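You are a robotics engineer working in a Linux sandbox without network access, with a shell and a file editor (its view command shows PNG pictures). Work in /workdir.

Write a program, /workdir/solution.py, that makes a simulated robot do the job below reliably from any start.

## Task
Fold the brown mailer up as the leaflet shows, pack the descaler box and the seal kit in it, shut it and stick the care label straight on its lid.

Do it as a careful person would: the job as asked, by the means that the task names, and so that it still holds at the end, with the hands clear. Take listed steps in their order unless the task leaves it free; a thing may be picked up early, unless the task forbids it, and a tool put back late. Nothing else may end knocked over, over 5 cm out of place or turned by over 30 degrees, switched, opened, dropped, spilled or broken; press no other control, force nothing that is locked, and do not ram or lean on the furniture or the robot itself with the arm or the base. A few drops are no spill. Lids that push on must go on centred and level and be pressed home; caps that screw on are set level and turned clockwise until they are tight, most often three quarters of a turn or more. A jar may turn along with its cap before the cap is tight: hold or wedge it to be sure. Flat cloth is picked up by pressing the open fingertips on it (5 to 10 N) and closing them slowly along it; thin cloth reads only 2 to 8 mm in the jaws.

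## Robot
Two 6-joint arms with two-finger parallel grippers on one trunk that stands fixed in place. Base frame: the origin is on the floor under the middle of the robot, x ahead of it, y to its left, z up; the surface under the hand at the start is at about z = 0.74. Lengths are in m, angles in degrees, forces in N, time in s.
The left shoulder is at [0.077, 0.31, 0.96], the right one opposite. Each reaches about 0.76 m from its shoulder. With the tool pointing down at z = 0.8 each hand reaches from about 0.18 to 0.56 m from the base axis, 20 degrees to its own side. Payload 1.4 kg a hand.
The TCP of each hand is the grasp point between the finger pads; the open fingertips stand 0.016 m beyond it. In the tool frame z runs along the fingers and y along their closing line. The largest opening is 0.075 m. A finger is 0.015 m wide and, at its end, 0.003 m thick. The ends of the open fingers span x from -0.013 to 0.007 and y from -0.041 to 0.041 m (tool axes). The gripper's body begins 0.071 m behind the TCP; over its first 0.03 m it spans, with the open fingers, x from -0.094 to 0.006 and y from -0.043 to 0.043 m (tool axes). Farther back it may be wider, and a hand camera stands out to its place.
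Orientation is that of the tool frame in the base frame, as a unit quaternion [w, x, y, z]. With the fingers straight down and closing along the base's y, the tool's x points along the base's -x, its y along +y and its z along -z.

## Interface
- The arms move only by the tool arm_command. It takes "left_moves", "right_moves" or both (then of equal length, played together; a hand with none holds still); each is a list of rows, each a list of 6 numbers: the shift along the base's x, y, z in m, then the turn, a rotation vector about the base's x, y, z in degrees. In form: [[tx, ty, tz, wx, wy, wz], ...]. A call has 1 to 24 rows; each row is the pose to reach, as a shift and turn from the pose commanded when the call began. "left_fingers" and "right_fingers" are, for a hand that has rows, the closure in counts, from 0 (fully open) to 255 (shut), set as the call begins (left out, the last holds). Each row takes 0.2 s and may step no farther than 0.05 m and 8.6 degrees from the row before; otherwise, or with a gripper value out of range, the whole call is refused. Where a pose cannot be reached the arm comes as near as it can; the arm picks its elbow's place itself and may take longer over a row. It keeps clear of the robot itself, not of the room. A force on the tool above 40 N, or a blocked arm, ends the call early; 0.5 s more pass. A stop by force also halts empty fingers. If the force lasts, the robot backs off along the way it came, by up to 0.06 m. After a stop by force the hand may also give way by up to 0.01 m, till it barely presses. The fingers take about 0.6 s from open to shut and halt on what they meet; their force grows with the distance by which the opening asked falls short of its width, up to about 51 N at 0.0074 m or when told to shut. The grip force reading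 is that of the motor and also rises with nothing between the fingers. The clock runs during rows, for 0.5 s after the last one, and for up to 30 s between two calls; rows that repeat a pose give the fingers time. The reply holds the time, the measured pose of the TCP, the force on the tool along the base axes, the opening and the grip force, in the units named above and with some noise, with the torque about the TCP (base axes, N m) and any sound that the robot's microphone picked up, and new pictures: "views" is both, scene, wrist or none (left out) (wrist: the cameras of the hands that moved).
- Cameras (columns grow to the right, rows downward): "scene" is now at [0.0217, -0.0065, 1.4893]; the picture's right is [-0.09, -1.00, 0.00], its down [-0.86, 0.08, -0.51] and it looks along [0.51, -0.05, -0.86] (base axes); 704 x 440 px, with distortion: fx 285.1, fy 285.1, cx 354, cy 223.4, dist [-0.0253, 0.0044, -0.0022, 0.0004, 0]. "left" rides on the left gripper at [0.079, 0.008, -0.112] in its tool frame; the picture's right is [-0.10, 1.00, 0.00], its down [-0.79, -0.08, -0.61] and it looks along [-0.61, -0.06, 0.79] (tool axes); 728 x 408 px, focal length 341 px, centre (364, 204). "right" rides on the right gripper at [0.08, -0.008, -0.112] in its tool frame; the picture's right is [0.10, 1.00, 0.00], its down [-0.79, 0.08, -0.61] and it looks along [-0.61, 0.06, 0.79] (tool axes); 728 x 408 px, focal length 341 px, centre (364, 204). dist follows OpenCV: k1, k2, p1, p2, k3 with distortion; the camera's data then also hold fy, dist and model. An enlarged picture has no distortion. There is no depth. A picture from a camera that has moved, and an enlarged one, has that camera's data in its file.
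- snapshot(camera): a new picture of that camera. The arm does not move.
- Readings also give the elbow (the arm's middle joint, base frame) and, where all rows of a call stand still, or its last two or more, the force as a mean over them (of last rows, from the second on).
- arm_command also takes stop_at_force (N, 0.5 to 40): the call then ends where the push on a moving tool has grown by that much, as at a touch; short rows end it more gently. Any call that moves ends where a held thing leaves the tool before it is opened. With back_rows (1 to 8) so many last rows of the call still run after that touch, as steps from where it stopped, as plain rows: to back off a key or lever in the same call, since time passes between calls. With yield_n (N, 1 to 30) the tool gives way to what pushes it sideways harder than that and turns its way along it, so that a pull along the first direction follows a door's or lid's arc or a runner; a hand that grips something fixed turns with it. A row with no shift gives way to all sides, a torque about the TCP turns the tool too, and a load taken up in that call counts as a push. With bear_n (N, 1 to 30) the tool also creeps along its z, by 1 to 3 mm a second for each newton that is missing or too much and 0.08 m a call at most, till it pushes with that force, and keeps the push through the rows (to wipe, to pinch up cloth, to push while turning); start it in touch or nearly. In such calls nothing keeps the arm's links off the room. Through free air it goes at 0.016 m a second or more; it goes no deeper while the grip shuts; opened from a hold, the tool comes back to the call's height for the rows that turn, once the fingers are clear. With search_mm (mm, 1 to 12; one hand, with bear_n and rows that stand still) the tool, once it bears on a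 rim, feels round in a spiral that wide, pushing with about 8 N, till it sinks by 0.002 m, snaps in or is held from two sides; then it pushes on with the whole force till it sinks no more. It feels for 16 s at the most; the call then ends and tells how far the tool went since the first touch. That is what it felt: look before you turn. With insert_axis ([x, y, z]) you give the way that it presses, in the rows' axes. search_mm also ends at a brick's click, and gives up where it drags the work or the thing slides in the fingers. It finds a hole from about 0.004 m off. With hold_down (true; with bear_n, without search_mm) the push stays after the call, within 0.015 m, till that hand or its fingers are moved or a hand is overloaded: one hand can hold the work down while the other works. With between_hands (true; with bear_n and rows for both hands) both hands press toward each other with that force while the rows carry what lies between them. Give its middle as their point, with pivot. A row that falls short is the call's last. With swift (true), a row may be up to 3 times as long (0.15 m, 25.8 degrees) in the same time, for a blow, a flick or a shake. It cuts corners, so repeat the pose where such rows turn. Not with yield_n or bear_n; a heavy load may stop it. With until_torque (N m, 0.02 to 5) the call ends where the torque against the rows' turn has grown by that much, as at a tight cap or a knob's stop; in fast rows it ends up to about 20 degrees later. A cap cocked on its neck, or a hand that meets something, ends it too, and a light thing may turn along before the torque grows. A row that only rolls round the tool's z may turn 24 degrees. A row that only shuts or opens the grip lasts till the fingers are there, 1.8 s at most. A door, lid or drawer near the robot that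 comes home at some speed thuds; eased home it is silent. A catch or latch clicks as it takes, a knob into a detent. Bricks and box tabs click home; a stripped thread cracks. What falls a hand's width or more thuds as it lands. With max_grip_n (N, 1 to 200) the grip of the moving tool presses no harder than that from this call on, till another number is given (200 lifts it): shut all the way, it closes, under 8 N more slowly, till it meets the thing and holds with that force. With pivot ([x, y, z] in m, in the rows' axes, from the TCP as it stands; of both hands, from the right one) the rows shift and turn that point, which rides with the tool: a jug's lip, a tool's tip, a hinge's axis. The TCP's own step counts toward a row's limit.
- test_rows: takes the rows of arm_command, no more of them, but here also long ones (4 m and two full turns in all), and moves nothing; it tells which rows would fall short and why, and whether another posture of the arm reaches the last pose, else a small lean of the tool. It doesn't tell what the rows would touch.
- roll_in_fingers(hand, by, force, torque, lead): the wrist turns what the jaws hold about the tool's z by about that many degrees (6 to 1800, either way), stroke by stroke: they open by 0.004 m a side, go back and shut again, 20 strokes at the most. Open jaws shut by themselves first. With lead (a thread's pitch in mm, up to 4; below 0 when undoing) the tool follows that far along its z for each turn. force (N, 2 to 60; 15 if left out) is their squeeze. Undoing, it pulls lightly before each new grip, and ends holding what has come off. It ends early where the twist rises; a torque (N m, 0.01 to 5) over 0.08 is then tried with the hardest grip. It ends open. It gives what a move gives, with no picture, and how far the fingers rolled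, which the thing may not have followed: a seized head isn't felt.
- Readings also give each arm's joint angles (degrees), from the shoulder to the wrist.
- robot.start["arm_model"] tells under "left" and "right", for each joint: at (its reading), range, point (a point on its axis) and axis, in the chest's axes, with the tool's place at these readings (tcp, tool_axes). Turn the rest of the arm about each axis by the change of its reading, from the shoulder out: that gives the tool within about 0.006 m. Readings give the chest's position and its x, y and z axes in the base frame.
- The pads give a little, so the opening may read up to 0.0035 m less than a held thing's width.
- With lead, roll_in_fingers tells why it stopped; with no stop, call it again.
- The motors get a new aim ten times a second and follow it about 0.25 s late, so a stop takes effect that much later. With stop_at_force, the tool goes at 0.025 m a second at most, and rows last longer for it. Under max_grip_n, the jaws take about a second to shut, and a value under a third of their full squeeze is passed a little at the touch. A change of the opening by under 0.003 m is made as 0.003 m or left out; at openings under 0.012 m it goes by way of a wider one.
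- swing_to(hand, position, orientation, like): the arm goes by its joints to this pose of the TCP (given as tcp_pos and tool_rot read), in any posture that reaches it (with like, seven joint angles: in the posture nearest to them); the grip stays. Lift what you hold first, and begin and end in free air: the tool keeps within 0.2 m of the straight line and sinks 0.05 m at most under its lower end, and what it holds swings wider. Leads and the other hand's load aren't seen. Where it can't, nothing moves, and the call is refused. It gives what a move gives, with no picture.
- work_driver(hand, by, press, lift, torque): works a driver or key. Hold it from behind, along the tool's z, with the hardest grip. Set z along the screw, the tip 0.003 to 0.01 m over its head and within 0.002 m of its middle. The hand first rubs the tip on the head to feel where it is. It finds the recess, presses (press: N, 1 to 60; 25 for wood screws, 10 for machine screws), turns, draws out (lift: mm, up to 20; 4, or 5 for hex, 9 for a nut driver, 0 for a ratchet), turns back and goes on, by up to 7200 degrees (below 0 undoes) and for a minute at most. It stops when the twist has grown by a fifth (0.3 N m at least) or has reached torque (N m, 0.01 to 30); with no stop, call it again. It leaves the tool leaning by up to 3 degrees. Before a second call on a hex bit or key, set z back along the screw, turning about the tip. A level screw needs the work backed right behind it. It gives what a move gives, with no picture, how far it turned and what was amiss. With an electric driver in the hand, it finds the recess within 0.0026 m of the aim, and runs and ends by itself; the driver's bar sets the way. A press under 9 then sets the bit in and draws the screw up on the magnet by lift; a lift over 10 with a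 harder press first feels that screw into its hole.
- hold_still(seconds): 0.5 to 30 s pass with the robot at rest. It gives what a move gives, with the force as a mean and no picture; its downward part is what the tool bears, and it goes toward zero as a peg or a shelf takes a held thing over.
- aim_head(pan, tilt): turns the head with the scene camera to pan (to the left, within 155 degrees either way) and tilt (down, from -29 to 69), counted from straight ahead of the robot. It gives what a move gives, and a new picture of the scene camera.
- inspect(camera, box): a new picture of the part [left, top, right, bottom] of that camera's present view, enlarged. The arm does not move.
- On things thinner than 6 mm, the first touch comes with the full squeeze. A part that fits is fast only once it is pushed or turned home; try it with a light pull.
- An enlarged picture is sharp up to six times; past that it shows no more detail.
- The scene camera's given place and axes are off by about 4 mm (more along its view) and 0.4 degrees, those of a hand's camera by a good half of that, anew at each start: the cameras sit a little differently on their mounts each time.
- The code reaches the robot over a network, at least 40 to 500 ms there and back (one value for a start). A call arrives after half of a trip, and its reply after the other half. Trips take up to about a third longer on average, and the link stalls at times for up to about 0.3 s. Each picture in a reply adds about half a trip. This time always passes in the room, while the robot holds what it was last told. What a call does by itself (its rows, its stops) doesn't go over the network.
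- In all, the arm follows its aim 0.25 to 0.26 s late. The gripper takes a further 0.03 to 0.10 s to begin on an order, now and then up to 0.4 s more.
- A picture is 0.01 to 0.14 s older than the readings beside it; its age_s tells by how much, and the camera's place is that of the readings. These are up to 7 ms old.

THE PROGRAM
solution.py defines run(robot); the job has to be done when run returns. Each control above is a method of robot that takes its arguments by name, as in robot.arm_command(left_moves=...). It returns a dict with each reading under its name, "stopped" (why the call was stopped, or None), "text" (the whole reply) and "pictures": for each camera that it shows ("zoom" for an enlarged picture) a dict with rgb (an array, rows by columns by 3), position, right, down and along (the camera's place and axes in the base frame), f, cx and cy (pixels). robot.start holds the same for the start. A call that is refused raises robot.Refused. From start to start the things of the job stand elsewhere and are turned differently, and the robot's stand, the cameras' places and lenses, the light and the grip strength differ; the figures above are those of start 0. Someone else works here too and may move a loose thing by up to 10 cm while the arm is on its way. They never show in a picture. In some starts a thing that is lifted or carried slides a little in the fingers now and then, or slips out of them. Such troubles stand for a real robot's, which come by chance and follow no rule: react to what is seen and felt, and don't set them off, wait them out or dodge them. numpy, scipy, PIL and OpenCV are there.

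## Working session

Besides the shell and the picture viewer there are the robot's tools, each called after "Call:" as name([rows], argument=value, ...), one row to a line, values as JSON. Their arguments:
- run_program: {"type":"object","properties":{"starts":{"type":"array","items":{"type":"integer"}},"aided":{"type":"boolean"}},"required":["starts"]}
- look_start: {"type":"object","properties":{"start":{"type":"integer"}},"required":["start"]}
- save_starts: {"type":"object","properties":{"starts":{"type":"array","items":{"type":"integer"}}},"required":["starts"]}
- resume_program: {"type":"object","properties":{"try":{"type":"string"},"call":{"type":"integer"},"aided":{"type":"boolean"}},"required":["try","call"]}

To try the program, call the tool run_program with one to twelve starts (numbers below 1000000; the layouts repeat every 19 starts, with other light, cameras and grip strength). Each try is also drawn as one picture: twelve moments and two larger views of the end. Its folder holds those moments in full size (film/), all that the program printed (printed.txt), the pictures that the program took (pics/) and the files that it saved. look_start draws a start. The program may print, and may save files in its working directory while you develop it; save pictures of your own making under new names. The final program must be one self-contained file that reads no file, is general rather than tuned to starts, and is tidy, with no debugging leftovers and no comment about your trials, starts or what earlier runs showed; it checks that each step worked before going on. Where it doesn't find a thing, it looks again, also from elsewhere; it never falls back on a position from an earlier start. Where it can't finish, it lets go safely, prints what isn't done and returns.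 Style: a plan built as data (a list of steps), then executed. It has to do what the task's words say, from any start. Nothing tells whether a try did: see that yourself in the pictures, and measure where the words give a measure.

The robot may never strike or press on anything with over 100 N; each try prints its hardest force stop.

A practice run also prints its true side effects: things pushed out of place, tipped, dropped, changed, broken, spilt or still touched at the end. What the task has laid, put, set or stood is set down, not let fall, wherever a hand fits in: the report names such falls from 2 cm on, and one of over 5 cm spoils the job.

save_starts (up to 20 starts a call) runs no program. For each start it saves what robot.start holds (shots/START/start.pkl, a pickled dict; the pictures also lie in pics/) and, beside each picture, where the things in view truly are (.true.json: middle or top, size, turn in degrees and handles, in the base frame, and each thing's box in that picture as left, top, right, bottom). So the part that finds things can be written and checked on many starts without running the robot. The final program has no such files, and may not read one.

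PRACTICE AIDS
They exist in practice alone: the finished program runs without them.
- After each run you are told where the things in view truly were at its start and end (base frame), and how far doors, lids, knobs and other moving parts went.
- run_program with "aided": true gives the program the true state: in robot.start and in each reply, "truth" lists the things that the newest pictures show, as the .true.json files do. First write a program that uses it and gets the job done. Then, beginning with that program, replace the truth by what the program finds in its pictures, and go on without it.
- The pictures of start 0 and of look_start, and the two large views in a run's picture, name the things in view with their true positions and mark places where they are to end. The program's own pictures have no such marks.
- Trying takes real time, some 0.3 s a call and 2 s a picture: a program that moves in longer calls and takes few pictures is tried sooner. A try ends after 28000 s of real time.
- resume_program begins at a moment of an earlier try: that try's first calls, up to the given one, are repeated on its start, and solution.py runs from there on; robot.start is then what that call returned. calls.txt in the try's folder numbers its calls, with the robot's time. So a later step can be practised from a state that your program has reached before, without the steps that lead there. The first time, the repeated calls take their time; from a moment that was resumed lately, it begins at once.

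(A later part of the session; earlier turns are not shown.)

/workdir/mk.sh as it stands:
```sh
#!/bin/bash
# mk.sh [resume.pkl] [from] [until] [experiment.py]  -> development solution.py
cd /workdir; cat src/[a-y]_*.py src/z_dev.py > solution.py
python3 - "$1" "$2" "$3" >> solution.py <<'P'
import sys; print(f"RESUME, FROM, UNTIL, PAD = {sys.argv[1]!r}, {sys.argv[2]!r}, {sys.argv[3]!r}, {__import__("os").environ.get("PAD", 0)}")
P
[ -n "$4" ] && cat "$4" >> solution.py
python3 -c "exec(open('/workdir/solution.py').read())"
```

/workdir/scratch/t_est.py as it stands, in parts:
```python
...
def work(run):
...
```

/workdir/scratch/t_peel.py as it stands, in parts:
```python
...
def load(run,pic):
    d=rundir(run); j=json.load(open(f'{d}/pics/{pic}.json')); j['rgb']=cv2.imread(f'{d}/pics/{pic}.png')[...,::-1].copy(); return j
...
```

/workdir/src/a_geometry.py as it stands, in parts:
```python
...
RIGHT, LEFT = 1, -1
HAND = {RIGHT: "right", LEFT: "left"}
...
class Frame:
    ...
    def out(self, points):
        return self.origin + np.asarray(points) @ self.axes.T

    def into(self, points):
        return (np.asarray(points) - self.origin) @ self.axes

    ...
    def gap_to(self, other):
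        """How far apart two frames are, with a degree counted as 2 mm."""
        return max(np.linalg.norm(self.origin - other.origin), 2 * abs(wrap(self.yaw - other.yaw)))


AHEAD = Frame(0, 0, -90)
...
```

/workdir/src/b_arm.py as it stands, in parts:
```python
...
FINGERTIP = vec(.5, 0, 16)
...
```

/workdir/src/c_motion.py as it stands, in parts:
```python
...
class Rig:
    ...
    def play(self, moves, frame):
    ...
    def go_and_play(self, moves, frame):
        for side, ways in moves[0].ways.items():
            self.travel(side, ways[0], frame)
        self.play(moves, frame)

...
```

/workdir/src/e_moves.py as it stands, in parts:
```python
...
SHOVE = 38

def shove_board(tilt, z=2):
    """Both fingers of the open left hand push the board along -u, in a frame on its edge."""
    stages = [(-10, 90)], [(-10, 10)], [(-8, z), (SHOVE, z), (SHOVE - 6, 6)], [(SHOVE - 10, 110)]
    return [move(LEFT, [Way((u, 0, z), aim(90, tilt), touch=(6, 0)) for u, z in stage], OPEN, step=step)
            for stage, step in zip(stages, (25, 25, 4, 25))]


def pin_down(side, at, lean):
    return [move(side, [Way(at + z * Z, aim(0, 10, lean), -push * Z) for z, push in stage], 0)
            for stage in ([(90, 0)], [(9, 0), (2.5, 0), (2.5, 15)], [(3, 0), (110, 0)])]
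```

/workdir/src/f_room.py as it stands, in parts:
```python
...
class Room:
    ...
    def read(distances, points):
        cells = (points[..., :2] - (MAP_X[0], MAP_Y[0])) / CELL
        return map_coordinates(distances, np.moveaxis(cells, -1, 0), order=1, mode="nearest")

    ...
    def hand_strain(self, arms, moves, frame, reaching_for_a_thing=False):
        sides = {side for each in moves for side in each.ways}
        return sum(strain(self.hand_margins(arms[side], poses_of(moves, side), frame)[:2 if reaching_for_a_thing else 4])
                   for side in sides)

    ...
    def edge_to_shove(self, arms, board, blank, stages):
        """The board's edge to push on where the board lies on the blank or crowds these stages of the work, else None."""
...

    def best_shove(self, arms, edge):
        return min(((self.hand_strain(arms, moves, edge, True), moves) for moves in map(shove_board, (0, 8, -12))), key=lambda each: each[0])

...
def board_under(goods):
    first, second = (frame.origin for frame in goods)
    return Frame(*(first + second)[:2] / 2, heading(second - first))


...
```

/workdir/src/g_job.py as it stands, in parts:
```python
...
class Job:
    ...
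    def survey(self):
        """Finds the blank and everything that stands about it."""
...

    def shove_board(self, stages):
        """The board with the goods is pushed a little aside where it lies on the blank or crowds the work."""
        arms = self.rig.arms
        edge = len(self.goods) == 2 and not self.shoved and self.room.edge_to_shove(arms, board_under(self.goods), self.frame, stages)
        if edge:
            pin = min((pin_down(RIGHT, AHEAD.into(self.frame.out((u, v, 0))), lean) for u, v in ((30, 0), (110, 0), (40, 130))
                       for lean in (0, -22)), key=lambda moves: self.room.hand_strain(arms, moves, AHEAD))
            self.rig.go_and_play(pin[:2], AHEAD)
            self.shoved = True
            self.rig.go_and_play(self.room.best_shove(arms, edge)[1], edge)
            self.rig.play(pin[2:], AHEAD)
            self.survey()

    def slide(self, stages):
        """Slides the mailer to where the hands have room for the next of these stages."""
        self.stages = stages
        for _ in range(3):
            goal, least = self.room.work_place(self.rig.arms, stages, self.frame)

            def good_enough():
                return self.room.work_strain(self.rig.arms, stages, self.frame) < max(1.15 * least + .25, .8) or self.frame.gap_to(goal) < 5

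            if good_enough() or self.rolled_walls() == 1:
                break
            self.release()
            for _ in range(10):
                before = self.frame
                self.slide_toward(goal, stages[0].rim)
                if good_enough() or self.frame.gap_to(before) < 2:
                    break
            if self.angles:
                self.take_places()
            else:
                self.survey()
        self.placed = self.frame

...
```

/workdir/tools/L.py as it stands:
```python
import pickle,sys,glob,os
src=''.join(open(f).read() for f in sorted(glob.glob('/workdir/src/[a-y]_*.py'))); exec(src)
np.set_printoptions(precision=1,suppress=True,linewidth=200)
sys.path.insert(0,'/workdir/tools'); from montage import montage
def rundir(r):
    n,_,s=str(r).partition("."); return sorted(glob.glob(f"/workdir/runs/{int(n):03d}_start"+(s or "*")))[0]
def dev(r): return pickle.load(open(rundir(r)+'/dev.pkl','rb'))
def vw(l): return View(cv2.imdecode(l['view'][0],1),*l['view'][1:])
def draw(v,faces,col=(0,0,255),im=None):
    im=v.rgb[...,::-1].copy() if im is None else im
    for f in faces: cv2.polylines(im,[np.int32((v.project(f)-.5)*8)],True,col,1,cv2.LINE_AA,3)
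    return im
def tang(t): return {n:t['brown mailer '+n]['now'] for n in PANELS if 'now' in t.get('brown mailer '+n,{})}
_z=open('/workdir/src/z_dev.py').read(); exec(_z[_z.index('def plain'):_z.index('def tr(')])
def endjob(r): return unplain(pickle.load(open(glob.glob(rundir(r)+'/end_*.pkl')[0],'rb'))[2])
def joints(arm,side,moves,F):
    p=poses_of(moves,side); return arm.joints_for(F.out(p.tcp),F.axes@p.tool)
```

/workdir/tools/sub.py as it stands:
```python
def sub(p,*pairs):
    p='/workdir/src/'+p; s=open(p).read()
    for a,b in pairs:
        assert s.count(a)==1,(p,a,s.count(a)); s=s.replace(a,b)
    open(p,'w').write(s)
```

```bash
cd /workdir; python3 - <<'E'
exec(open('tools/sub.py').read())
s=open('src/g_job.py').read(); a=s.index('    def shove_board'); b=s.index('    def slide(self')
s=s[:a]+'''    def shove_board(self, stages):
        """The board with the goods is pushed a little aside where it lies on the blank or crowds the work."""
        arms, goods = self.rig.arms, self.goods
        edge = len(goods) == 2 and not self.shoved and self.room.edge_to_shove(arms, board_under(goods), self.frame, stages)
        for height in (2, 0) if edge else ():
            pin = min((pin_down(RIGHT, AHEAD.into(self.frame.out((u, v, 0))), lean) for u, v in ((30, 0), (110, 0), (40, 130))
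                       for lean in (0, -22)), key=lambda moves: self.room.hand_strain(arms, moves, AHEAD))
            self.rig.go_and_play(pin[:2], AHEAD)
            self.shoved = True
            self.rig.go_and_play(self.room.best_shove(arms, edge, height)[1], edge)
            self.rig.play(pin[2:], AHEAD)
            self.survey()
            if all(before.gap_to(after) > SHOVE / 2 for before, after in zip(goods, self.goods)):
                return

'''+s[b:]
open('src/g_job.py','w').write(s)
sub('e_moves.py',("def shove_board(tilt, z=2):","def shove_board(tilt, height):"),("[(-8, z), (SHOVE, z),","[(-8, height), (SHOVE, height),"))
sub('f_room.py',("""    def best_shove(self, arms, edge):
        return min(((self.hand_strain(arms, moves, edge, True), moves) for moves in map(shove_board, (0, 8, -12))), key=lambda each: each[0])""",
"""    def best_shove(self, arms, edge, height=2):
        shoves = [shove_board(tilt, height) for tilt in (0, 8, -12)]
        return min(((self.hand_strain(arms, moves, edge, True), moves) for moves in shoves), key=lambda each: each[0])"""))
E
python3 scratch/t_10.py 10; PAD=1900 ./mk.sh
```

```text
[406.8 162.8 -64.5] [377. -52. -91.] 1.0088918805890987 [ 22.1 145.6  82.3]
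fold in the right back ear r tall {1: 7, 6: 6, 7: 5, 8: 7, 9: 7, 19: 7, 20: 6}
roll the right side wall r tall {2: 5, 3: 6, 4: 4, 5: 5}
```

Call:
run_program(starts=[10,12,13,16], aided=true)

```text
start 10: the program ran to its end; ended at 605 s after 273 calls; force stops 0; side effects: cs box is still touched; picture: runs/093_start10/film.png
truly, at the start (base frame, m): brown mailer middle [0.319, -0.005, 0.741], turned -75.0 degrees; descaler box middle [0.353, 0.281, 0.757], turned -157.0 degrees; brown mailer inside top [0.323, -0.004, 0.742], turned -75.0 degrees; seal kit middle [0.389, 0.205, 0.757], turned -152.0 degrees; care label middle [0.416, -0.363, 0.815], turned -79.0 degrees; brown mailer left wall top middle [0.282, 0.132, 0.741], turned to -0.0 degrees (shut 90.0, open 0.0); brown mailer left outer wall middle [0.29, 0.101, 0.741], turned to -0.0 degrees (shut 90.0, open 0.0); brown mailer left inner wall middle [0.274, 0.161, 0.741], turned to -0.0 degrees (shut 90.0, open 0.0); brown mailer left back ear middle [0.364, 0.109, 0.741], turned to 0.0 degrees (shut 90.0, open 0.0); brown mailer right front ear middle [0.274, -0.119, 0.741], turned to -0.0 degrees (shut 90.0, open 0.0); brown mailer front wall middle [0.247, -0.024, 0.741], turned to 0.0 degrees (shut 90.0, open 0.0); brown mailer left front ear middle [0.223, 0.071, 0.741], turned to -0.0 degrees (shut 90.0, open 0.0); care set board middle [0.371, 0.243, 0.744], turned -154.0 degrees; brown mailer right outer wall middle [0.348, -0.111, 0.741], turned to -0.0 degrees (shut 90.0, open 0.0); brown mailer left lid wing middle [0.439, 0.125, 0.741], turned to 0.0 degrees (shut 90.0, open 0.0); brown mailer right wall top middle [0.356, -0.141, 0.741], turned to -0.0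 degrees (shut 90.0, open 0.0)
truly, at the end (base frame, m): brown mailer middle [0.347, -0.056, 0.741], turned -84.0 degrees; descaler box middle [0.342, 0.311, 0.757], turned -158.0 degrees; brown mailer inside top [0.351, -0.056, 0.742], turned -84.0 degrees; seal kit middle [0.377, 0.236, 0.757], turned -153.0 degrees; care label middle [0.416, -0.363, 0.815], turned -79.0 degrees; brown mailer front wall middle [0.274, -0.063, 0.749], turned to 16.5 degrees (shut 90.0, open 0.0); brown mailer left outer wall middle [0.336, 0.053, 0.741], turned to 0.0 degrees (shut 90.0, open 0.0); brown mailer left front ear middle [0.266, 0.035, 0.749], turned to 0.0 degrees (shut 90.0, open 0.0); brown mailer left wall top middle [0.333, 0.084, 0.741], turned to 6.7 degrees (shut 90.0, open 0.0); brown mailer back wall middle [0.422, -0.049, 0.741], turned to 0.0 degrees (shut 90.0, open 0.0); brown mailer left back ear middle [0.41, 0.049, 0.741], turned to 0.1 degrees (shut 90.0, open 0.0); brown mailer left inner wall middle [0.33, 0.114, 0.746], turned to 3.3 degrees (shut 90.0, open 0.0); brown mailer right front ear middle [0.285, -0.161, 0.749], turned to 0.0 degrees (shut 90.0, open 0.0); brown mailer right outer wall middle [0.357, -0.166, 0.741], turned to 0.1 degrees (shut 90.0, open 0.0); brown mailer right back ear middle [0.429, -0.147, 0.741], turned to 0.3 degrees (shut 90.0, open 0.0); brown mailer lid middle [0.495, -0.042, 0.741], turned to 0.0 degrees (shut 90.0, open 0.0)
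truly, parts that move: brown mailer left wall top turns from 90 (shut) to 0 (open) degrees: -0 at the start, -0 to 20.7 on the way, 6.7 at the end; brown mailer left outer wall turns from 90 (shut) to 0 (open) degrees: -0 at the start, -0 to 3.5 on the way, 0 at the end; brown mailer left inner wall turns from 90 (shut) to 0 (open) degrees: -0 at the start, -0 to 16.2 on the way, 3.3 at the end; brown mailer left back ear turns from 90 (shut) to 0 (open) degrees: 0 at the start, 0 to 0.1 on the way, 0.1 at the end; brown mailer right front ear turns from 90 (shut) to 0 (open) degrees: -0 at the start, -0 to -0 on the way, 0 at the end; brown mailer front wall turns from 90 (shut) to 0 (open) degrees: 0 at the start, 0 to 46 on the way, 16.5 at the end; brown mailer left front ear turns from 90 (shut) to 0 (open) degrees: -0 at the start, -0 to -0 on the way, 0 at the end; brown mailer right outer wall turns from 90 (shut) to 0 (open) degrees: -0 at the start, -0 to 0.5 on the way, 0.1 at the end
ow 1: the arm would meet the robot's body; short by 0.015 m and 0.0 degrees)
MOVED
  #42 descaler box [-11.  30.   0.] near 132 in clear the board out of the way
  #42 seal kit [-12.  31.   0.] near 50 in clear the board out of the way
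  #42 care set board [-12.  31.   0.] near 94 in clear the board out of the way

============================================================================================================================================================================================================================================================================================================================================================================================================================================================================================================================================================================================================================================================================================================================================================================================================================================================================================================================================================================================================================================================================================================================================================================================================================================================================================================================================================================================================================================================================================================================================================================================================================================================================================================================================================================================================================================================================================================================================================================
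 TROUBLE in [11] raise the lid: a hand fell short of its path calls 273 real 376 sim 604.9 clicks 0 retries ['267 raise the lid'] box [347. -56. -84.] seal [-287.   60.   17.] y-69 t0 desc [-366.   33.   17.] y-74 t0 care [313.  37.  75.] y5 t0 fw=16 lwt=7 liw=3 riw=5 rwt=9 rlw=23

start 12: the program ran to its end; ended at 705 s after 292 calls; force stops 1, the hardest at 40 N; side effects: cs box left side is still touched; cs box left inner is still touched; picture: runs/093_start12/film.png
truly, at the start (base frame, m): brown mailer middle [0.467, -0.096, 0.741], turned -123.0 degrees; descaler box middle [0.576, 0.266, 0.757], turned -173.0 degrees; brown mailer inside top [0.47, -0.098, 0.742], turned -123.0 degrees; seal kit middle [0.589, 0.183, 0.757], turned -168.0 degrees; care label middle [0.466, -0.467, 0.815], turned -83.0 degrees; brown mailer right front ear middle [0.352, -0.139, 0.741], turned to -0.0 degrees (shut 90.0, open 0.0); brown mailer right wall top middle [0.39, -0.215, 0.741], turned to -0.0 degrees (shut 90.0, open 0.0); brown mailer right inner wall middle [0.374, -0.24, 0.741], turned to -0.0 degrees (shut 90.0, open 0.0); brown mailer right outer wall middle [0.407, -0.188, 0.741], turned to -0.0 degrees (shut 90.0, open 0.0); brown mailer front wall middle [0.404, -0.055, 0.741], turned to 0.0 degrees (shut 90.0, open 0.0); brown mailer right back ear middle [0.475, -0.218, 0.741], turned to 0.0 degrees (shut 90.0, open 0.0); brown mailer back wall middle [0.53, -0.136, 0.741], turned to -0.0 degrees (shut 90.0, open 0.0); brown mailer left front ear middle [0.458, 0.026, 0.741], turned to -0.0 degrees (shut 90.0, open 0.0); brown mailer right lid wing middle [0.542, -0.256, 0.741], turned to 0.0 degrees (shut 90.0, open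 0.0); brown mailer left outer wall middle [0.526, -0.003, 0.741], turned to -0.0 degrees (shut 90.0, open 0.0); brown mailer lid middle [0.592, -0.176, 0.741], turned to -0.0 degrees (shut 90.0, open 0.0)
truly, at the end (base frame, m): brown mailer middle [0.255, 0.399, 0.894], turned -95.0 degrees; descaler box middle [0.576, 0.266, 0.757], turned -173.0 degrees; seal kit middle [0.589, 0.183, 0.757], turned -168.0 degrees; care label middle [0.466, -0.467, 0.815], turned -83.0 degrees; brown mailer left outer wall middle [0.28, 0.472, 0.932], turned to 89.2 degrees (shut 90.0, open 0.0); brown mailer left inner wall middle [0.28, 0.463, 0.932], turned to 96.2 degrees (shut 90.0, open 0.0); brown mailer left front ear middle [0.256, 0.469, 0.949], turned to 89.3 degrees (shut 90.0, open 0.0); brown mailer left wall top middle [0.297, 0.464, 0.955], turned to 75.1 degrees (shut 90.0, open 0.0); brown mailer left back ear middle [0.301, 0.471, 0.914], turned to 89.3 degrees (shut 90.0, open 0.0); brown mailer front wall middle [0.232, 0.391, 0.945], turned to 83.4 degrees (shut 90.0, open 0.0); brown mailer left lid wing middle [0.365, 0.471, 0.962], turned to 0.0 degrees (shut 90.0, open 0.0); brown mailer back wall middle [0.31, 0.395, 0.889], turned to 87.3 degrees (shut 90.0, open 0.0); brown mailer lid middle [0.356, 0.38, 0.945], turned to 0.2 degrees (shut 90.0, open 0.0); brown mailer right front ear middle [0.241, 0.317, 0.92], turned to 96.3 degrees (shut 90.0, open 0.0); brown mailer right back ear middle [0.287, 0.319, 0.885], turned to 95.7 degrees (shut 90.0, open 0.0); brown mailer tuck flap middle [0.4, 0.365, 0.998], turned to 0.2 degrees (shut 90.0, open 0.0)
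truly, parts that move: brown mailer right front ear turns from 90 (shut) to 0 (open) degrees: -0 at the start, -29.5 to 169.1 on the way, 96.3 at the end; brown mailer right wall top turns from 90 (shut) to 0 (open) degrees: -0 at the start, -0 to 18.8 on the way, 4.1 at the end; brown mailer right inner wall turns from 90 (shut) to 0 (open) degrees: -0 at the start, -0 to 24.8 on the way, 6.3 at the end; brown mailer right outer wall turns from 90 (shut) to 0 (open) degrees: -0 at the start, -0.5 to 0.8 on the way, 0.8 at the end; brown mailer front wall turns from 90 (shut) to 0 (open) degrees: 0 at the start, 0 to 153.9 on the way, 83.4 at the end; brown mailer right back ear turns from 90 (shut) to 0 (open) degrees: 0 at the start, -17.5 to 166.5 on the way, 95.7 at the end; brown mailer back wall turns from 90 (shut) to 0 (open) degrees: -0 at the start, -0 to 148.7 on the way, 87.3 at the end; brown mailer left front ear turns from 90 (shut) to 0 (open) degrees: -0 at the start, -29.5 to 168.5 on the way, 89.3 at the end
n mailer [ -2. -52.   0.] near 118 in make room for folding the walls
  #280 brown mailer [-33.   8.  31.] near 67 in roll the left side wall
  #283 brown mailer [ 0.  0. 37.] near 89 in roll the left side wall
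  #284 brown mailer [-113.  476.   85.] near 87 in roll the left side wall

============================================================================================================================================================================================================================================================================================================================================================================================================================================================================================================================================================================================================================================================================================================================================================================================================================================================================================================================================================================================================================================================================================================================================================================================================================================================================================================================================================================================================================================================================================================================================================================================================================================================================================================================================================================================================================================================================================================================================================================
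 TROUBLE in [21] roll the left side wall: the mailer is not to be seen calls 292 real 497 sim 698.3 clicks 0 retries ['276 roll the left side wall'] box [255. 399. -95.] seal [186. 352.  17.] y-73 t0 desc [105. 331.  17.] y-78 t0 care [844. 286.  75.] y12 t0 rfe=96 rbe=96 rlw=-8 rwt=4 riw=6 fw=83 lwt=75 liw=96

start 13: the program ran to its end; ended at 1259 s after 492 calls; force stops 0; side effects: none; picture: runs/093_start13/film.png
truly, at the start (base frame, m): brown mailer middle [0.328, -0.147, 0.741], turned -115.0 degrees; descaler box middle [0.488, 0.153, 0.757], turned 42.0 degrees; brown mailer inside top [0.331, -0.149, 0.742], turned -115.0 degrees; seal kit middle [0.429, 0.213, 0.757], turned 47.0 degrees; care label middle [0.475, -0.423, 0.815], turned -80.0 degrees; brown mailer left front ear middle [0.303, -0.027, 0.741], turned to -0.0 degrees (shut 90.0, open 0.0); brown mailer left wall top middle [0.388, -0.019, 0.741], turned to -0.0 degrees (shut 90.0, open 0.0); brown mailer left outer wall middle [0.375, -0.048, 0.741], turned to -0.0 degrees (shut 90.0, open 0.0); brown mailer left inner wall middle [0.401, 0.008, 0.741], turned to -0.0 degrees (shut 90.0, open 0.0); brown mailer right front ear middle [0.22, -0.205, 0.741], turned to -0.0 degrees (shut 90.0, open 0.0); brown mailer front wall middle [0.26, -0.115, 0.741], turned to 0.0 degrees (shut 90.0, open 0.0); brown mailer right outer wall middle [0.281, -0.247, 0.741], turned to -0.0 degrees (shut 90.0, open 0.0); brown mailer right wall top middle [0.267, -0.275, 0.741], turned to -0.0 degrees (shut 90.0, open 0.0); brown mailer right back ear middle [0.352, -0.267, 0.741], turned to 0.0 degrees (shut 90.0, open 0.0); brown mailer right inner wall middle [0.254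, -0.303, 0.741], turned to -0.0 degrees (shut 90.0, open 0.0); brown mailer back wall middle [0.396, -0.179, 0.741], turned to -0.0 degrees (shut 90.0, open 0.0)
truly, at the end (base frame, m): brown mailer middle [0.391, -0.072, 0.741], turned -77.0 degrees; seal kit middle [0.385, -0.046, 0.751], turned 12.0 degrees; care label middle [0.398, -0.091, 0.799], turned -78.0 degrees; label feeder middle [0.533, -0.413, 0.777], turned -80.0 degrees; trim ring middle [0.531, 0.39, 0.758], turned -90.0 degrees; trim ring middle [0.531, 0.32, 0.758], turned -90.0 degrees; panel dial middle [0.579, 0.39, 0.756], turned -90.0 degrees; brown mailer right front ear middle [0.382, -0.155, 0.768], turned to 90.0 degrees (shut 90.0, open 0.0); brown mailer right wall top middle [0.408, -0.149, 0.799], turned to 94.9 degrees (shut 90.0, open 0.0); panel dial rack middle [0.571, 0.355, 0.749], turned -90.0 degrees; brown mailer right outer wall middle [0.409, -0.151, 0.77], turned to 89.6 degrees (shut 90.0, open 0.0); panel dial middle [0.579, 0.32, 0.756], turned -90.0 degrees; brown mailer right inner wall middle [0.408, -0.146, 0.77], turned to 84.4 degrees (shut 90.0, open 0.0); brown mailer right lid wing middle [0.407, -0.14, 0.776], turned to 98.2 degrees (shut 90.0, open 0.0); care set board middle [0.458, 0.183, 0.744], turned 45.0 degrees; display bezel middle [0.619, 0.355, 0.753], turned -90.0 degrees
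truly, parts that move: brown mailer left front ear turns from 90 (shut) to 0 (open) degrees: -0 at the start, -38.1 to 172 on the way, 89.9 at the end; brown mailer left wall top turns from 90 (shut) to 0 (open) degrees: -0 at the start, -0 to 100.8 on the way, 94.7 at the end; brown mailer left outer wall turns from 90 (shut) to 0 (open) degrees: -0 at the start, -0.1 to 90.5 on the way, 89.6 at the end; brown mailer left inner wall turns from 90 (shut) to 0 (open) degrees: -0 at the start, -0 to 110 on the way, 84.5 at the end; brown mailer right front ear turns from 90 (shut) to 0 (open) degrees: -0 at the start, -38.1 to 172 on the way, 90 at the end; brown mailer front wall turns from 90 (shut) to 0 (open) degrees: 0 at the start, 0 to 155.9 on the way, 89.3 at the end; brown mailer right outer wall turns from 90 (shut) to 0 (open) degrees: -0 at the start, -0.2 to 90.5 on the way, 89.6 at the end; brown mailer right wall top turns from 90 (shut) to 0 (open) degrees: -0 at the start, -0 to 103.2 on the way, 94.9 at the end
] e[-1.2 -3.7 -0.1] s0.93 tf=111/88
  label [-1.6  2.7  0. ] -1.0 60 0.68

[35] take the hands awayMOVED
  #234 brown mailer [ 20. -10.   0.] near 127 in make room for folding the walls
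  #452 brown mailer [10. 21.  0.] near 97 in stick the label on the lid
  #452 descaler box [17. 22.  0.] near 67 in stick the label on the lid
  #452 seal kit [ 4. 21.  0.] near 69 in stick the label on the lid

============================================================================================================================================================================================================================================================================================================================================================================================================================================================================================================================================================================================================================================================================================================================================================================================================================================================================================================================================================================================================================================================================================================================================================================================================================================================================================================================================================================================================================================================================================================================================================================================================================================================================================================================================================================================================================================================================================================================================================================
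 DONE calls 492 real 791 sim 1259.3 clicks 2 retries [] box [391. -72. -77.] seal [-27.   0.  11.] y89 t0 desc [29.  1. 11.] y89 t0 care [20.  3. 59.] y-1 t3 rlw=98 rwt=95 riw=84 lwt=95 liw=84 llw=97

start 16: the program ran to its end; ended at 1117 s after 440 calls; force stops 0; side effects: none; picture: runs/093_start16/film.png
truly, at the start (base frame, m): brown mailer middle [0.381, -0.135, 0.741], turned -85.0 degrees; descaler box middle [0.416, 0.214, 0.757], turned -5.0 degrees; brown mailer inside top [0.385, -0.135, 0.742], turned -85.0 degrees; seal kit middle [0.419, 0.298, 0.757], turned 0.0 degrees; care label middle [0.503, -0.453, 0.815], turned -81.0 degrees; brown mailer right outer wall middle [0.391, -0.244, 0.741], turned to -0.0 degrees (shut 90.0, open 0.0); brown mailer right wall top middle [0.393, -0.276, 0.741], turned to -0.0 degrees (shut 90.0, open 0.0); brown mailer right front ear middle [0.317, -0.239, 0.741], turned to -0.0 degrees (shut 90.0, open 0.0); brown mailer right inner wall middle [0.396, -0.306, 0.741], turned to -0.0 degrees (shut 90.0, open 0.0); brown mailer left inner wall middle [0.365, 0.036, 0.741], turned to -0.0 degrees (shut 90.0, open 0.0); brown mailer left wall top middle [0.368, 0.006, 0.741], turned to -0.0 degrees (shut 90.0, open 0.0); brown mailer right back ear middle [0.462, -0.226, 0.741], turned to 0.0 degrees (shut 90.0, open 0.0); brown mailer front wall middle [0.306, -0.142, 0.741], turned to 0.0 degrees (shut 90.0, open 0.0); brown mailer left outer wall middle [0.371, -0.025, 0.741], turned to -0.0 degrees (shut 90.0, open 0.0); brown mailer left front ear middle [0.299, -0.044, 0.741], turned to -0.0 degrees (shut 90.0, open 0.0); brown mailer back wall middle [0.455, -0.128, 0.741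], turned to -0.0 degrees (shut 90.0, open 0.0)
truly, at the end (base frame, m): brown mailer middle [0.408, -0.05, 0.741], turned -79.0 degrees; seal kit middle [0.408, -0.021, 0.751], turned 11.0 degrees; care label middle [0.415, -0.067, 0.799], turned -80.0 degrees; care set board middle [0.418, 0.256, 0.744], turned -2.0 degrees; label feeder middle [0.562, -0.444, 0.777], turned -81.0 degrees; trim ring middle [0.581, 0.44, 0.758], turned -90.0 degrees; trim ring middle [0.581, 0.37, 0.758], turned -90.0 degrees; brown mailer right front ear middle [0.397, -0.132, 0.768], turned to 89.8 degrees (shut 90.0, open 0.0); panel dial middle [0.629, 0.44, 0.756], turned -90.0 degrees; panel dial rack middle [0.621, 0.405, 0.749], turned -90.0 degrees; brown mailer right wall top middle [0.423, -0.127, 0.799], turned to 89.6 degrees (shut 90.0, open 0.0); panel dial middle [0.629, 0.37, 0.756], turned -90.0 degrees; brown mailer right outer wall middle [0.424, -0.129, 0.77], turned to 89.6 degrees (shut 90.0, open 0.0); brown mailer right inner wall middle [0.423, -0.124, 0.771], turned to 89.7 degrees (shut 90.0, open 0.0); brown mailer right lid wing middle [0.422, -0.118, 0.776], turned to 98.2 degrees (shut 90.0, open 0.0); display bezel middle [0.669, 0.405, 0.753], turned -90.0 degrees
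truly, parts that move: brown mailer right outer wall turns from 90 (shut) to 0 (open) degrees: -0 at the start, -0.1 to 90.5 on the way, 89.6 at the end; brown mailer right wall top turns from 90 (shut) to 0 (open) degrees: -0 at the start, -0 to 102.8 on the way, 89.6 at the end; brown mailer right front ear turns from 90 (shut) to 0 (open) degrees: -0 at the start, -31.4 to 168.6 on the way, 89.8 at the end; brown mailer right inner wall turns from 90 (shut) to 0 (open) degrees: -0 at the start, -0 to 108.1 on the way, 89.7 at the end; brown mailer left inner wall turns from 90 (shut) to 0 (open) degrees: -0 at the start, -0.3 to 109.9 on the way, 84.4 at the end; brown mailer left wall top turns from 90 (shut) to 0 (open) degrees: -0 at the start, -0.4 to 101.4 on the way, 94.9 at the end; brown mailer right back ear turns from 90 (shut) to 0 (open) degrees: 0 at the start, -19.5 to 169 on the way, 90 at the end; brown mailer front wall turns from 90 (shut) to 0 (open) degrees: 0 at the start, 0 to 154.3 on the way, 89.3 at the end
 3.5  4.4 -0.3] s0.98 tf=113/88
  label [-2.1  1.8  0. ] -0.7 60 0.68
  #437 [412.3 -45.  -79.3] e[ 4.3  5.  -0.3] s0.98 tf=113/88
  label [-1.5  1.8  0. ] -0.7 60 0.68

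[35] take the hands awayMOVED
  #399 brown mailer [ 2. 20.  0.] near 94 in stick the label on the lid
  #399 descaler box [ 9. 22.  0.] near 63 in stick the label on the lid
  #399 seal kit [-4. 21.  0.] near 69 in stick the label on the lid

============================================================================================================================================================================================================================================================================================================================================================================================================================================================================================================================================================================================================================================================================================================================================================================================================================================================================================================================================================================================================================================================================================================================================================================================================================================================================================================================================================================================================================================================================================================================================================================================================================================================================================================================================================================================================================================================================================================================================================================
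 DONE calls 440 real 717 sim 1116.8 clicks 2 retries [] box [408. -50. -79.] seal [-28.   6.  11.] y90 t0 desc [32.  5. 11.] y91 t0 care [18.  4. 59.] y-1 t3 llw=98 lwt=95 liw=84 rlw=98
```

```bash
cd /workdir; grep -v "^$" runs/093_start10/printed.txt | cut -c1-250 | tail -42 | head -36; python3 tools/lg.py 93.10 255 273; echo; grep -v "^$" runs/093_start12/printed.txt | cut -c1-250 | tail -26 | head -16; python3 tools/lg.py 93.12 262 290; python3 tools/lg.py 92.12 268 287
```

```text
  #70 [328.  -59.4 -76.4] e[-0.  -1.4 -0.4] s0.96 
  #79 [332.  -57.6 -78.5] e[-0.  -1.6 -0.5] s0.96 
  #80 [331.8 -57.7 -78.5] e[-0.2 -1.7 -0.5] s0.95 
  #89 [334.8 -57.  -80.1] e[ 0.8 -1.  -0.1] s0.96 
  #90 [334.8 -57.  -80. ] e[ 0.8 -1.  -0. ] s0.96 
  #99 [337.2 -56.7 -81.3] e[ 0.2 -1.7 -0.3] s0.96 
  #100 [337.  -56.7 -81.3] e[-0.  -1.7 -0.3] s0.96 
  #109 [339.5 -56.3 -82.7] e[ 0.5 -1.3  0.3] s0.96 
  #118 [341.3 -55.9 -83.6] e[ 0.3 -1.9  0.4] s0.96 
  #122 [341.2 -56.  -83.6] e[ 0.2 -2.   0.4] s0.96 
  goal [353. -58. -90.] [  6. 123.  59.] [36. 52. 25. 12.] [ 82.  11.  12. 160.] 2.83 now 6.41
  #131 [343.1 -57.3 -84.3] e[ 0.1 -1.3 -0.3] s0.96 
  #140 [344.2 -57.3 -84.9] e[ 0.2 -1.3  0.1] s0.96 
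  #144 [344.1 -57.2 -84.9] e[ 0.1 -1.2  0.1] s0.94 
  goal [353. -58. -90.] [  8. 119.  55.] [36. 52. 25. 12.] [ 82.  11.  12. 159.] 2.70 now 5.26
  #153 [345.3 -57.3 -85.4] e[ 0.3 -1.3 -0.4] s0.96 
  #157 [345.2 -57.3 -85.4] e[ 0.2 -1.3 -0.4] s0.95 
[5] measure the arms cal 0.6>0.3 cal 0.6>0.3 cal 1.6>1.0 cal 1.6>1.1 cal 2.5>1.3 cal 2.2>1.3 cal 1.2>0.5 cal 1.1>0.7  #178 [345.2 -57.3 -85.4] e[ 0.2 -1.3 -0.4] s0.95 
 cal 0.7>0.4 cal 1.5>0.7 cal 0.9>0.6 cal 1.4>1.1 cal 2.5>1.3 cal 2.2>1.4 cal 0.5>0.5 cal 0.6>0.4  #199 [345.2 -57.3 -85.4] e[ 0.2 -1.3 -0.4] s0.95 
[6] bring the hands to the blank
[7] pry up the left side flap  #205 [345.3 -57.3 -85.5] e[ 0.3 -1.3 -0.5] s0.96 
  height_over_aim -4.9
  #215 [345.1 -57.5 -85.4] e[ 0.1 -1.5 -0.4] s0.97 liw=11/3
[8] pry up the right side flap  #218 [345.2 -57.4 -85.4] e[ 0.2 -1.4 -0.4] s0.96 
  #222 [345.1 -57.5 -85.3] e[ 0.1 -1.5 -0.3] s0.97 
  height_over_aim -6.4
  #232 [345.3 -57.6 -85.4] e[ 0.3 -1.6 -0.4] s0.97 riw=17/5
[9] pry up the front wall  height_over_aim -6.3
  #243 [346.7 -58.  -84.6] e[-0.3 -2.   0.4] s0.98 fw=14/16
[10] pry up the right lid wing  height_over_aim -6.2
  #253 [347.1 -58.  -84.4] e[ 0.1 -2.  -0.4] s0.98 rlw=23/23
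[11] raise the lid  #256 [347.1 -57.8 -84.5] e[ 0.1 -1.8 -0.5] s0.98 
 (eased) (eased) (eased) (eased) (eased) (eased) (eased) (eased) (eased)   ! 267 left hand out of reach, approached as far as the arm can: row 3 (row 3: the arm would meet the robot's body; short by 0.005 m and 1.0 degrees)
Trying again to raise the lid, as a hand fell short of its path.
   ! 271 left hand out of reach, approached as far as the arm can: row 1 (row 1: the arm would meet the robot's body; short by 0.011 m and 0.0 degrees)
   ! 273 left hand out of reach, approached as far as the arm can: row 1 (row 1: the arm would meet the robot's body; short by 0.015 m and 0.0 degrees)
#255 @[347. -56. 0.] -84.0 t0
#266 l[-33 -10 3]e[2 2 0]w0 
#267 l[-34 -10 3]e[1 2 0]w0 
#268 r[191 -21 114]e[0 0 0]w75 l[-34 -10 3]e[0 0 0]w0 
#269 r[213 -24 171]e[ 0 -2 2]w75 
#270 l[-30 -9 6]e[4 0 4]w8 @[347. -57. 0.] -84.0 t0
#271 l[-30 -9 6]e[ 39 26 -37]w8 
#272 r[ 402 -116 194]e[-1 0 4]w75 l[-30 -10 6]e[0 0 0]w8 @[347. -56. 0.] -84.0 t0
#273 l[-33 -11 7]e[ -3 -2 -103]w8 

[17] fold in the right front ear  height_over_aim -3.7
  #232 [400.2 -87.2 -88.6] e[-0.8 -0.2  0.4] s0.95 fw=87/87 rfe=99/97
[18] fold in the left back ear  #235 [400.3 -87.2 -88.7] e[-0.7 -0.2  0.3] s0.94 
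  #238 [400.2 -87.3 -88.7] e[-0.8 -0.3  0.3] s0.95 
  height_over_aim -3.4
  #248 [400.1 -87.3 -88.8] e[-0.9  0.7  0.2] s0.94 bw=76/73 lbe=97/97
[19] fold in the left front ear  height_over_aim -3.3
  #255 [400.  -87.3 -88.8] e[-1.   0.7  0.2] s0.94 fw=86/86 lfe=98/96
[20] set the back wall upright  height_over_aim -3.3
  #260 [399.9 -87.5 -88.8] e[-1.1  0.5  0.2] s0.96 bw=88/88 lid=1/0
[21] roll the left side wall  #263 [400.2 -87.  -88.8] e[-0.8 -0.   0.2] s0.96 
  #266 [400.2 -87.2 -88.9] e[-0.8 -0.2  0.1] s0.97 
  height_over_aim -0.1
   ! 276 stopped in row 2 (right hand): the force on the tool passed its limit at 40 N (the readings are from after the stop); the commanded pose is now the measured one
Trying again to roll the left side wall, as stopped in row 2 (right hand): the force on the tool passed its limit at 40 N (the readings are from after the stop); the commanded pose is now the measured one.
  #285 [725.  -87.2 -88.9] e[ 470.  -486.2    6.1] s0.00 lfe=99/89 lbe=97/89 low=0/89 lwt=0/75 liw=14/96
#262 @[401. -87. 0.] -89.0 t0
#265 r[ 21 -18 3]e[ 1 -1 0]w0 
#267 l[-209 -15 81]e[0 1 1]w0 
#268 l[-210 -16 11]e[ 0 -1 -1]w0 
#269 l[-201 -16 3]e[-3 -1 -1]w0 
#270 l[-169 -16 60]e[ 1 -1 0]w0 low=19 lwt=13 liw=24
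#271 l[-71 -4 104]e[-1 0 0]w0 low=87 lwt=9 liw=19
#272 l[-95 -4 101]e[-1 0 -1]w48 low=89
#273 l[-64 -2 41]e[0 2 2]w48 low=91 lwt=91 liw=29
#274 l[-67 -2 33]e[0 2 7]w32 lfe=93 lwt=101 liw=37
#275 l[-71 0 20]e[0 4 5]w25 lbe=94 liw=55
#276 l[-81 1 23]e[-3 5 5]w6 lfe=89 lbe=89 lwt=69 liw=111 @[403. -86. 1.] -89.0 t0
#277 r[ 16 -11 9]e[1 1 0]w8 l[-81 1 23]e[0 0 0]w6 
#278 r[ 40 -41 55]e[ 4 -6 -6]w8 fw=83 @[401. -87. 1.] -89.0 t0
#279 l[-79 0 23]e[2 0 1]w14 lwt=73 liw=98 @[401. -85. 0.] -90.0 t0
#280 l[-81 -33 71]e[-1 -1 -2]w14 liw=96 @[368. -77. 31.] -90.0 t13
#281 r[ 40 -42 105]e[ 5 -7 -5]w8 
#282 r[ 385 -145 181]e[ 5 -7 -9]w8 
#283 l[-81 -33 108]e[-1 -1 -2]w14 @[368. -77. 68.] -90.0 t13
#284 l[-559 -120 189]e[ 0 -1 -1]w14 lwt=75 @[255. 399. 153.] -95.0 t38
#268 @[405. -87. 0.] -89.0 t0
#271 r[ 20 -19 3]e[ 0 -1 0]w0 fw=86
#273 l[-213 -15 81]e[0 1 1]w0 
#274 l[-213 -16 11]e[ 1 -1 -1]w0 
#275 l[-199 -15 3]e[-2 0 0]w0 
#276 l[-170 -15 59]e[-1 0 -1]w0 low=19 lwt=14 liw=23
#277 l[-69 -4 104]e[0 0 0]w0 low=86 lwt=11 liw=19
#278 l[-93 -5 101]e[ 0 -1 -1]w48 low=89
#279 l[-64 -2 41]e[0 2 2]w48 lwt=92 liw=28
#280 l[-67 -2 32]e[0 2 5]w32 lfe=93 lwt=100 liw=38
#281 l[-73 -1 18]e[-2 3 3]w25 lbe=94 liw=58
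#282 l[-79 -1 19]e[-1 3 1]w6 lfe=89 lbe=89 lwt=72 liw=108 @[406. -87. 0.] -89.0 t0
#283 l[-79 -1 19]e[-1 3 1]w6 
#285 lwt=95 liw=85
#287 @[406. -86. 0.] -89.0 t0
```

```bash
cd /workdir; python3 - <<'E'
exec(open('/workdir/tools/L.py').read())
D=dev('93.10')
for x in D['log']:
    if x[0] in (267,271): print(x[4]['text'][:700],'\n')
for run in ('93.12','92.12','93.13','93.16','92.0','92.11','90.15'):
    D=dev(run); mx={}
    for n,step,name,k,r,meas,goal in D['log']:
        if name=='arm_command':
            for s in ('left','right'):
                f=np.array(r[s+'_wrist_force']); key=step[:22]
                if np.linalg.norm(f)>mx.get(key,(0,))[0]: mx[key]=(round(np.linalg.norm(f)),s[0],n)
    print(run,{k:v for k,v in mx.items() if v[0]>=29})
D=dev('93.12')
for n,step,name,k,r,meas,goal in D['log']:
    if 264<=n<=277 and name=='arm_command': print(n,r['left_wrist_force'],r['right_wrist_force'])
E
python3 tools/lg.py 93.10 81 118
```

```text
t: 596.7
left_tcp_pos: [0.3211, -0.0147, 0.7619]
left_tool_rot: [0.202, -0.133, 0.901, -0.36]
left_wrist_force: [-0.2, -0.4, 6.8]
left_torque: [0.04, 0.1, 0.03]
left_grip_width: 0.0
left_grasp_force: 40.7
left_joint angles: [41.6, 35.5, 0.0, 142.0, -45.8, 82.0, 62.0]
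left_elbow: [0.1892, 0.1851, 1.1748]
left hand out of reach, approached as far as the arm can: row 3 (row 3: the arm would meet the robot's body; short by 0.005 m and 1.0 degrees)
right_tcp_pos: [0.3446, -0.2545, 0.8696]
right_tool_rot: [-0.018, -0.016, 0.981, 0.193]
right_wrist_force: [1.8, -1.1, -0.3]
right_torque: [-0.02, -0.04, 0.02]
right_grip_width: 0.0747
right_grasp_force: 0.1
right_joint angles: [-2.7, 20.9, 0.0, 108.9, 

t: 601.9
left_tcp_pos: [0.3218, -0.018, 0.7655]
left_tool_rot: [0.203, -0.133, 0.899, -0.364]
left_wrist_force: [0.0, -0.9, 4.1]
left_torque: [-0.04, 0.06, -0.01]
left_grip_width: 0.0077
left_grasp_force: 0.0
left_joint angles: [41.8, 35.2, 0.0, 141.7, -45.8, 81.9, 62.4]
left_elbow: [0.1879, 0.185, 1.176]
left hand out of reach, approached as far as the arm can: row 1 (row 1: the arm would meet the robot's body; short by 0.011 m and 0.0 degrees)
right_tcp_pos: [0.345, -0.2771, 0.927]
right_tool_rot: [-0.022, -0.015, 0.98, 0.196]
right_wrist_force: [0.9, -0.2, -1.2]
right_torque: [0.01, -0.04, 0.0]
right_grip_width: 0.0747
right_grasp_force: 0.1
right_joint angles: [-6.6, 17.9, 0.0, 99.3, 68. 

93.12 {}
92.12 {}
93.13 {}
93.16 {}
92.0 {}
92.11 {}
90.15 {}
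265 [1.2, -0.1, -0.6] [-2.8, -2.3, 22.2]
267 [3.5, -0.3, 0.0] [-2.0, -2.3, 21.1]
268 [-0.8, 1.0, 0.7] [-2.8, -1.8, 19.7]
269 [-3.2, 2.6, 1.6] [-2.0, -1.3, 20.8]
270 [0.2, 0.5, -0.9] [-1.5, -1.1, 19.5]
271 [-3.2, 6.0, 0.1] [-1.6, -1.6, 19.9]
272 [1.2, -1.1, -0.1] [-2.0, -1.7, 19.7]
273 [0.9, -0.8, 2.7] [-1.9, -0.5, 19.0]
274 [-0.9, 0.7, 3.2] [-2.2, -1.4, 19.3]
275 [-0.5, -0.2, 2.1] [-1.6, -2.0, 19.7]
276 [-1.4, 1.6, -0.2] [0.3, -0.5, 0.8]
277 [-1.0, 0.6, 0.6] [0.3, 1.5, 0.9]
#81 r[111 0 91]e[ 1 0 -1]w0 @[332. -56. 0.] -78.0 t0
#82 l[-112 0 92]e[-2 0 -1]w0 
#83 r[110 0 91]e[ 0 0 -1]w0 l[-112 0 91]e[-2 0 -1]w0 
#84 r[109 0 7]e[-1 0 -2]w0 l[-112 0 9]e[-2 0 1]w0 
#85 r[110 0 2]e[ 0 0 -1]w0 l[-114 -1 -1]e[-4 -1 -3]w0 
#86 r[109 0 2]e[ -1 1 -28]w0 l[-107 54 0]e[ -3 6 -30]w0 @[335. -56. 0.] -80.0 t0
#87 r[111 -2 31]e[1 0 1]w0 l[-105 48 30]e[-1 0 0]w0 @[334. -56. 0.] -80.0 t0
#88 r[169 -15 111]e[ 0 -1 -1]w0 l[-165 58 112]e[-2 -2 0]w0 
#91 r[111 0 91]e[ 1 0 -2]w0 
#92 l[-110 1 93]e[0 1 0]w0 
#93 r[110 1 92]e[0 1 0]w0 l[-110 1 93]e[0 1 0]w0 
#94 r[111 1 7]e[ 1 1 -2]w0 l[-113 0 10]e[-3 0 1]w0 
#95 r[111 1 2]e[ 1 1 -1]w0 l[-115 -2 -1]e[-5 -2 -3]w0 
#96 r[111 0 2]e[ 0 2 -28]w0 l[-110 48 0]e[ -4 6 -30]w0 @[337. -55. 0.] -81.0 t0
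#97 r[111 -2 29]e[ 0 0 -1]w0 l[-106 43 30]e[-1 1 0]w0 
#98 r[172 -12 114]e[ 2 -1 1]w0 l[-164 52 112]e[ 0 0 -1]w0 
#101 r[111 -1 92]e[ 1 -1 -1]w0 
#102 l[-110 -2 93]e[ 0 -2 0]w0 
#103 r[111 1 92]e[1 1 0]w0 l[-110 -1 93]e[ 0 -1 1]w0 
#104 r[109 1 7]e[-1 1 -2]w0 l[-110 -1 10]e[ 0 -1 1]w0 
#105 r[110 1 2]e[ 0 1 -1]w0 l[-113 -2 -1]e[-3 -2 -4]w0 
#106 r[110 1 2]e[ 0 2 -28]w0 l[-110 44 0]e[ -3 7 -30]w0 @[339. -55. 0.] -83.0 t0
#107 r[110 0 30]e[-1 1 0]w0 l[-108 38 29]e[-1 1 -1]w0 
#108 r[171 -10 115]e[1 1 2]w0 l[-165 44 113]e[ 1 -2 1]w0 
#110 r[110 1 93]e[0 1 1]w0 
#111 l[-110 -1 92]e[ 0 -1 0]w0 
#112 r[110 1 93]e[0 1 1]w0 l[-110 -1 92]e[ 0 -1 0]w0 
#113 r[109 0 8]e[-1 0 0]w0 l[-111 0 7]e[-1 0 -2]w0 
#114 r[110 0 1]e[ 0 1 -1]w0 l[-112 0 -1]e[-2 0 -3]w0 
#115 r[111 1 2]e[ 0 2 -28]w0 l[-110 40 0]e[ -3 8 -30]w0 @[341. -54. 0.] -84.0 t0
#116 r[111 0 30]e[0 1 0]w0 l[-108 33 32]e[-1 2 2]w0 
#117 r[171 -9 116]e[1 0 3]w0 l[-166 39 113]e[ 0 -1 1]w0 
```

```bash
cd /workdir; cat > scratch/t_z.py <<'E'
exec(open('/workdir/tools/L.py').read())
for d in sorted(glob.glob('/workdir/runs/0[89]*'))+sorted(glob.glob('/workdir/runs/1*')):
    try: D=pickle.load(open(d+'/dev.pkl','rb'))
    except Exception: continue
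    o={}
    for n,step,name,k,r,meas,goal in D['log']:
        if name!='arm_command': continue
        for s in HAND:
            g=goal[s][0]+goal[s][1]@FINGERTIP; p=meas[s][0]+meas[s][1]@FINGERTIP; f=r[HAND[s]+'_wrist_force'][2]
            if abs(g[2]-2.5)<.1 and 'slide' in step: o.setdefault(('drag',s),[]).append(p[2])
            if abs(g[2]-3)<.1 and f>12 and 'pry' in step: o.setdefault(('floor',s),[]).append(p[2])
            if abs(g[2]-3)<.1 and f>12 and ' ear' in step: o.setdefault(('outer',s),[]).append(p[2])
            if abs(g[2]-3)<.1 and f>8 and 'roll' in step: o.setdefault(('tray',s),[]).append(p[2])
    if len(o)>3: print(d[14:].ljust(12),' | '.join(f"{a} "+' '.join(f"{np.median(o.get((a,s),[np.nan])):4.1f}" for s in HAND) for a in ('drag','floor','outer','tray')))
E
python3 scratch/t_z.py 2>/dev/null
```

```text
084_start0   drag  2.2  1.0 | floor -0.7 -3.8 | outer -0.1 -1.7 | tray  3.4  nan
084_start1   drag  1.6  1.1 | floor -2.0 -1.1 | outer -0.5 -0.8 | tray  2.5  4.5
084_start2   drag  1.5  1.3 | floor -0.1 -0.3 | outer  1.2  0.8 | tray  4.1  nan
084_start4   drag  1.1  1.8 | floor  0.6 -2.2 | outer  1.1 -0.7 | tray  4.4  nan
088_start0   drag  2.6  0.5 | floor -0.2 -4.7 | outer  nan  nan | tray  nan  nan
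088_start4   drag  1.6  1.9 | floor  0.2 -1.7 | outer  0.9 -0.7 | tray  4.1  nan
088_start6   drag  2.4  2.0 | floor -0.4 -2.3 | outer  1.1 -1.0 | tray  4.2  nan
088_start7   drag  3.2  1.7 | floor -0.1 -2.7 | outer  0.7 -1.8 | tray  3.5  2.9
088_start8   drag  1.6  1.4 | floor -2.1 -3.1 | outer -1.1 -2.1 | tray  4.0  nan
090_start12  drag  4.1  2.1 | floor -2.9 -1.6 | outer -1.2  0.3 | tray  2.0  nan
090_start13  drag  0.9  2.0 | floor  0.9 -2.9 | outer  1.6 -1.6 | tray  3.5  1.1
090_start15  drag  1.9  1.5 | floor -0.8 -6.5 | outer -0.3 -4.8 | tray  2.9  0.2
090_start16  drag  2.3  2.4 | floor -0.9 -2.5 | outer -0.2 -0.8 | tray  2.5  2.1
090_start17  drag  2.1  0.7 | floor -2.6 -1.8 | outer -1.3 -1.2 | tray  1.0  2.4
092_start0   drag  2.4  0.9 | floor -0.4 -3.9 | outer -0.1 -2.2 | tray  3.0  0.5
092_start10  drag  1.4 -1.6 | floor -1.4 -4.2 | outer -1.0 -3.7 | tray  2.3 -0.7
092_start11  drag  2.9  0.3 | floor -3.4 -2.8 | outer -3.0 -2.4 | tray  0.4  1.0
092_start12  drag  3.7  2.6 | floor -2.0 -1.0 | outer -0.6 -0.8 | tray  2.6  1.7
093_start10  drag  1.6 -0.7 | floor -1.5 -3.4 | outer  nan  nan | tray  nan  nan
093_start12  drag  4.1  2.4 | floor -2.3 -1.3 | outer -0.4 -0.8 | tray  3.0  nan
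093_start13  drag  0.6  1.2 | floor  0.9 -3.6 | outer  1.4 -2.7 | tray  3.3  0.5
093_start16  drag  2.2  1.9 | floor -1.2 -2.8 | outer -0.3 -1.2 | tray  2.3  1.5
```

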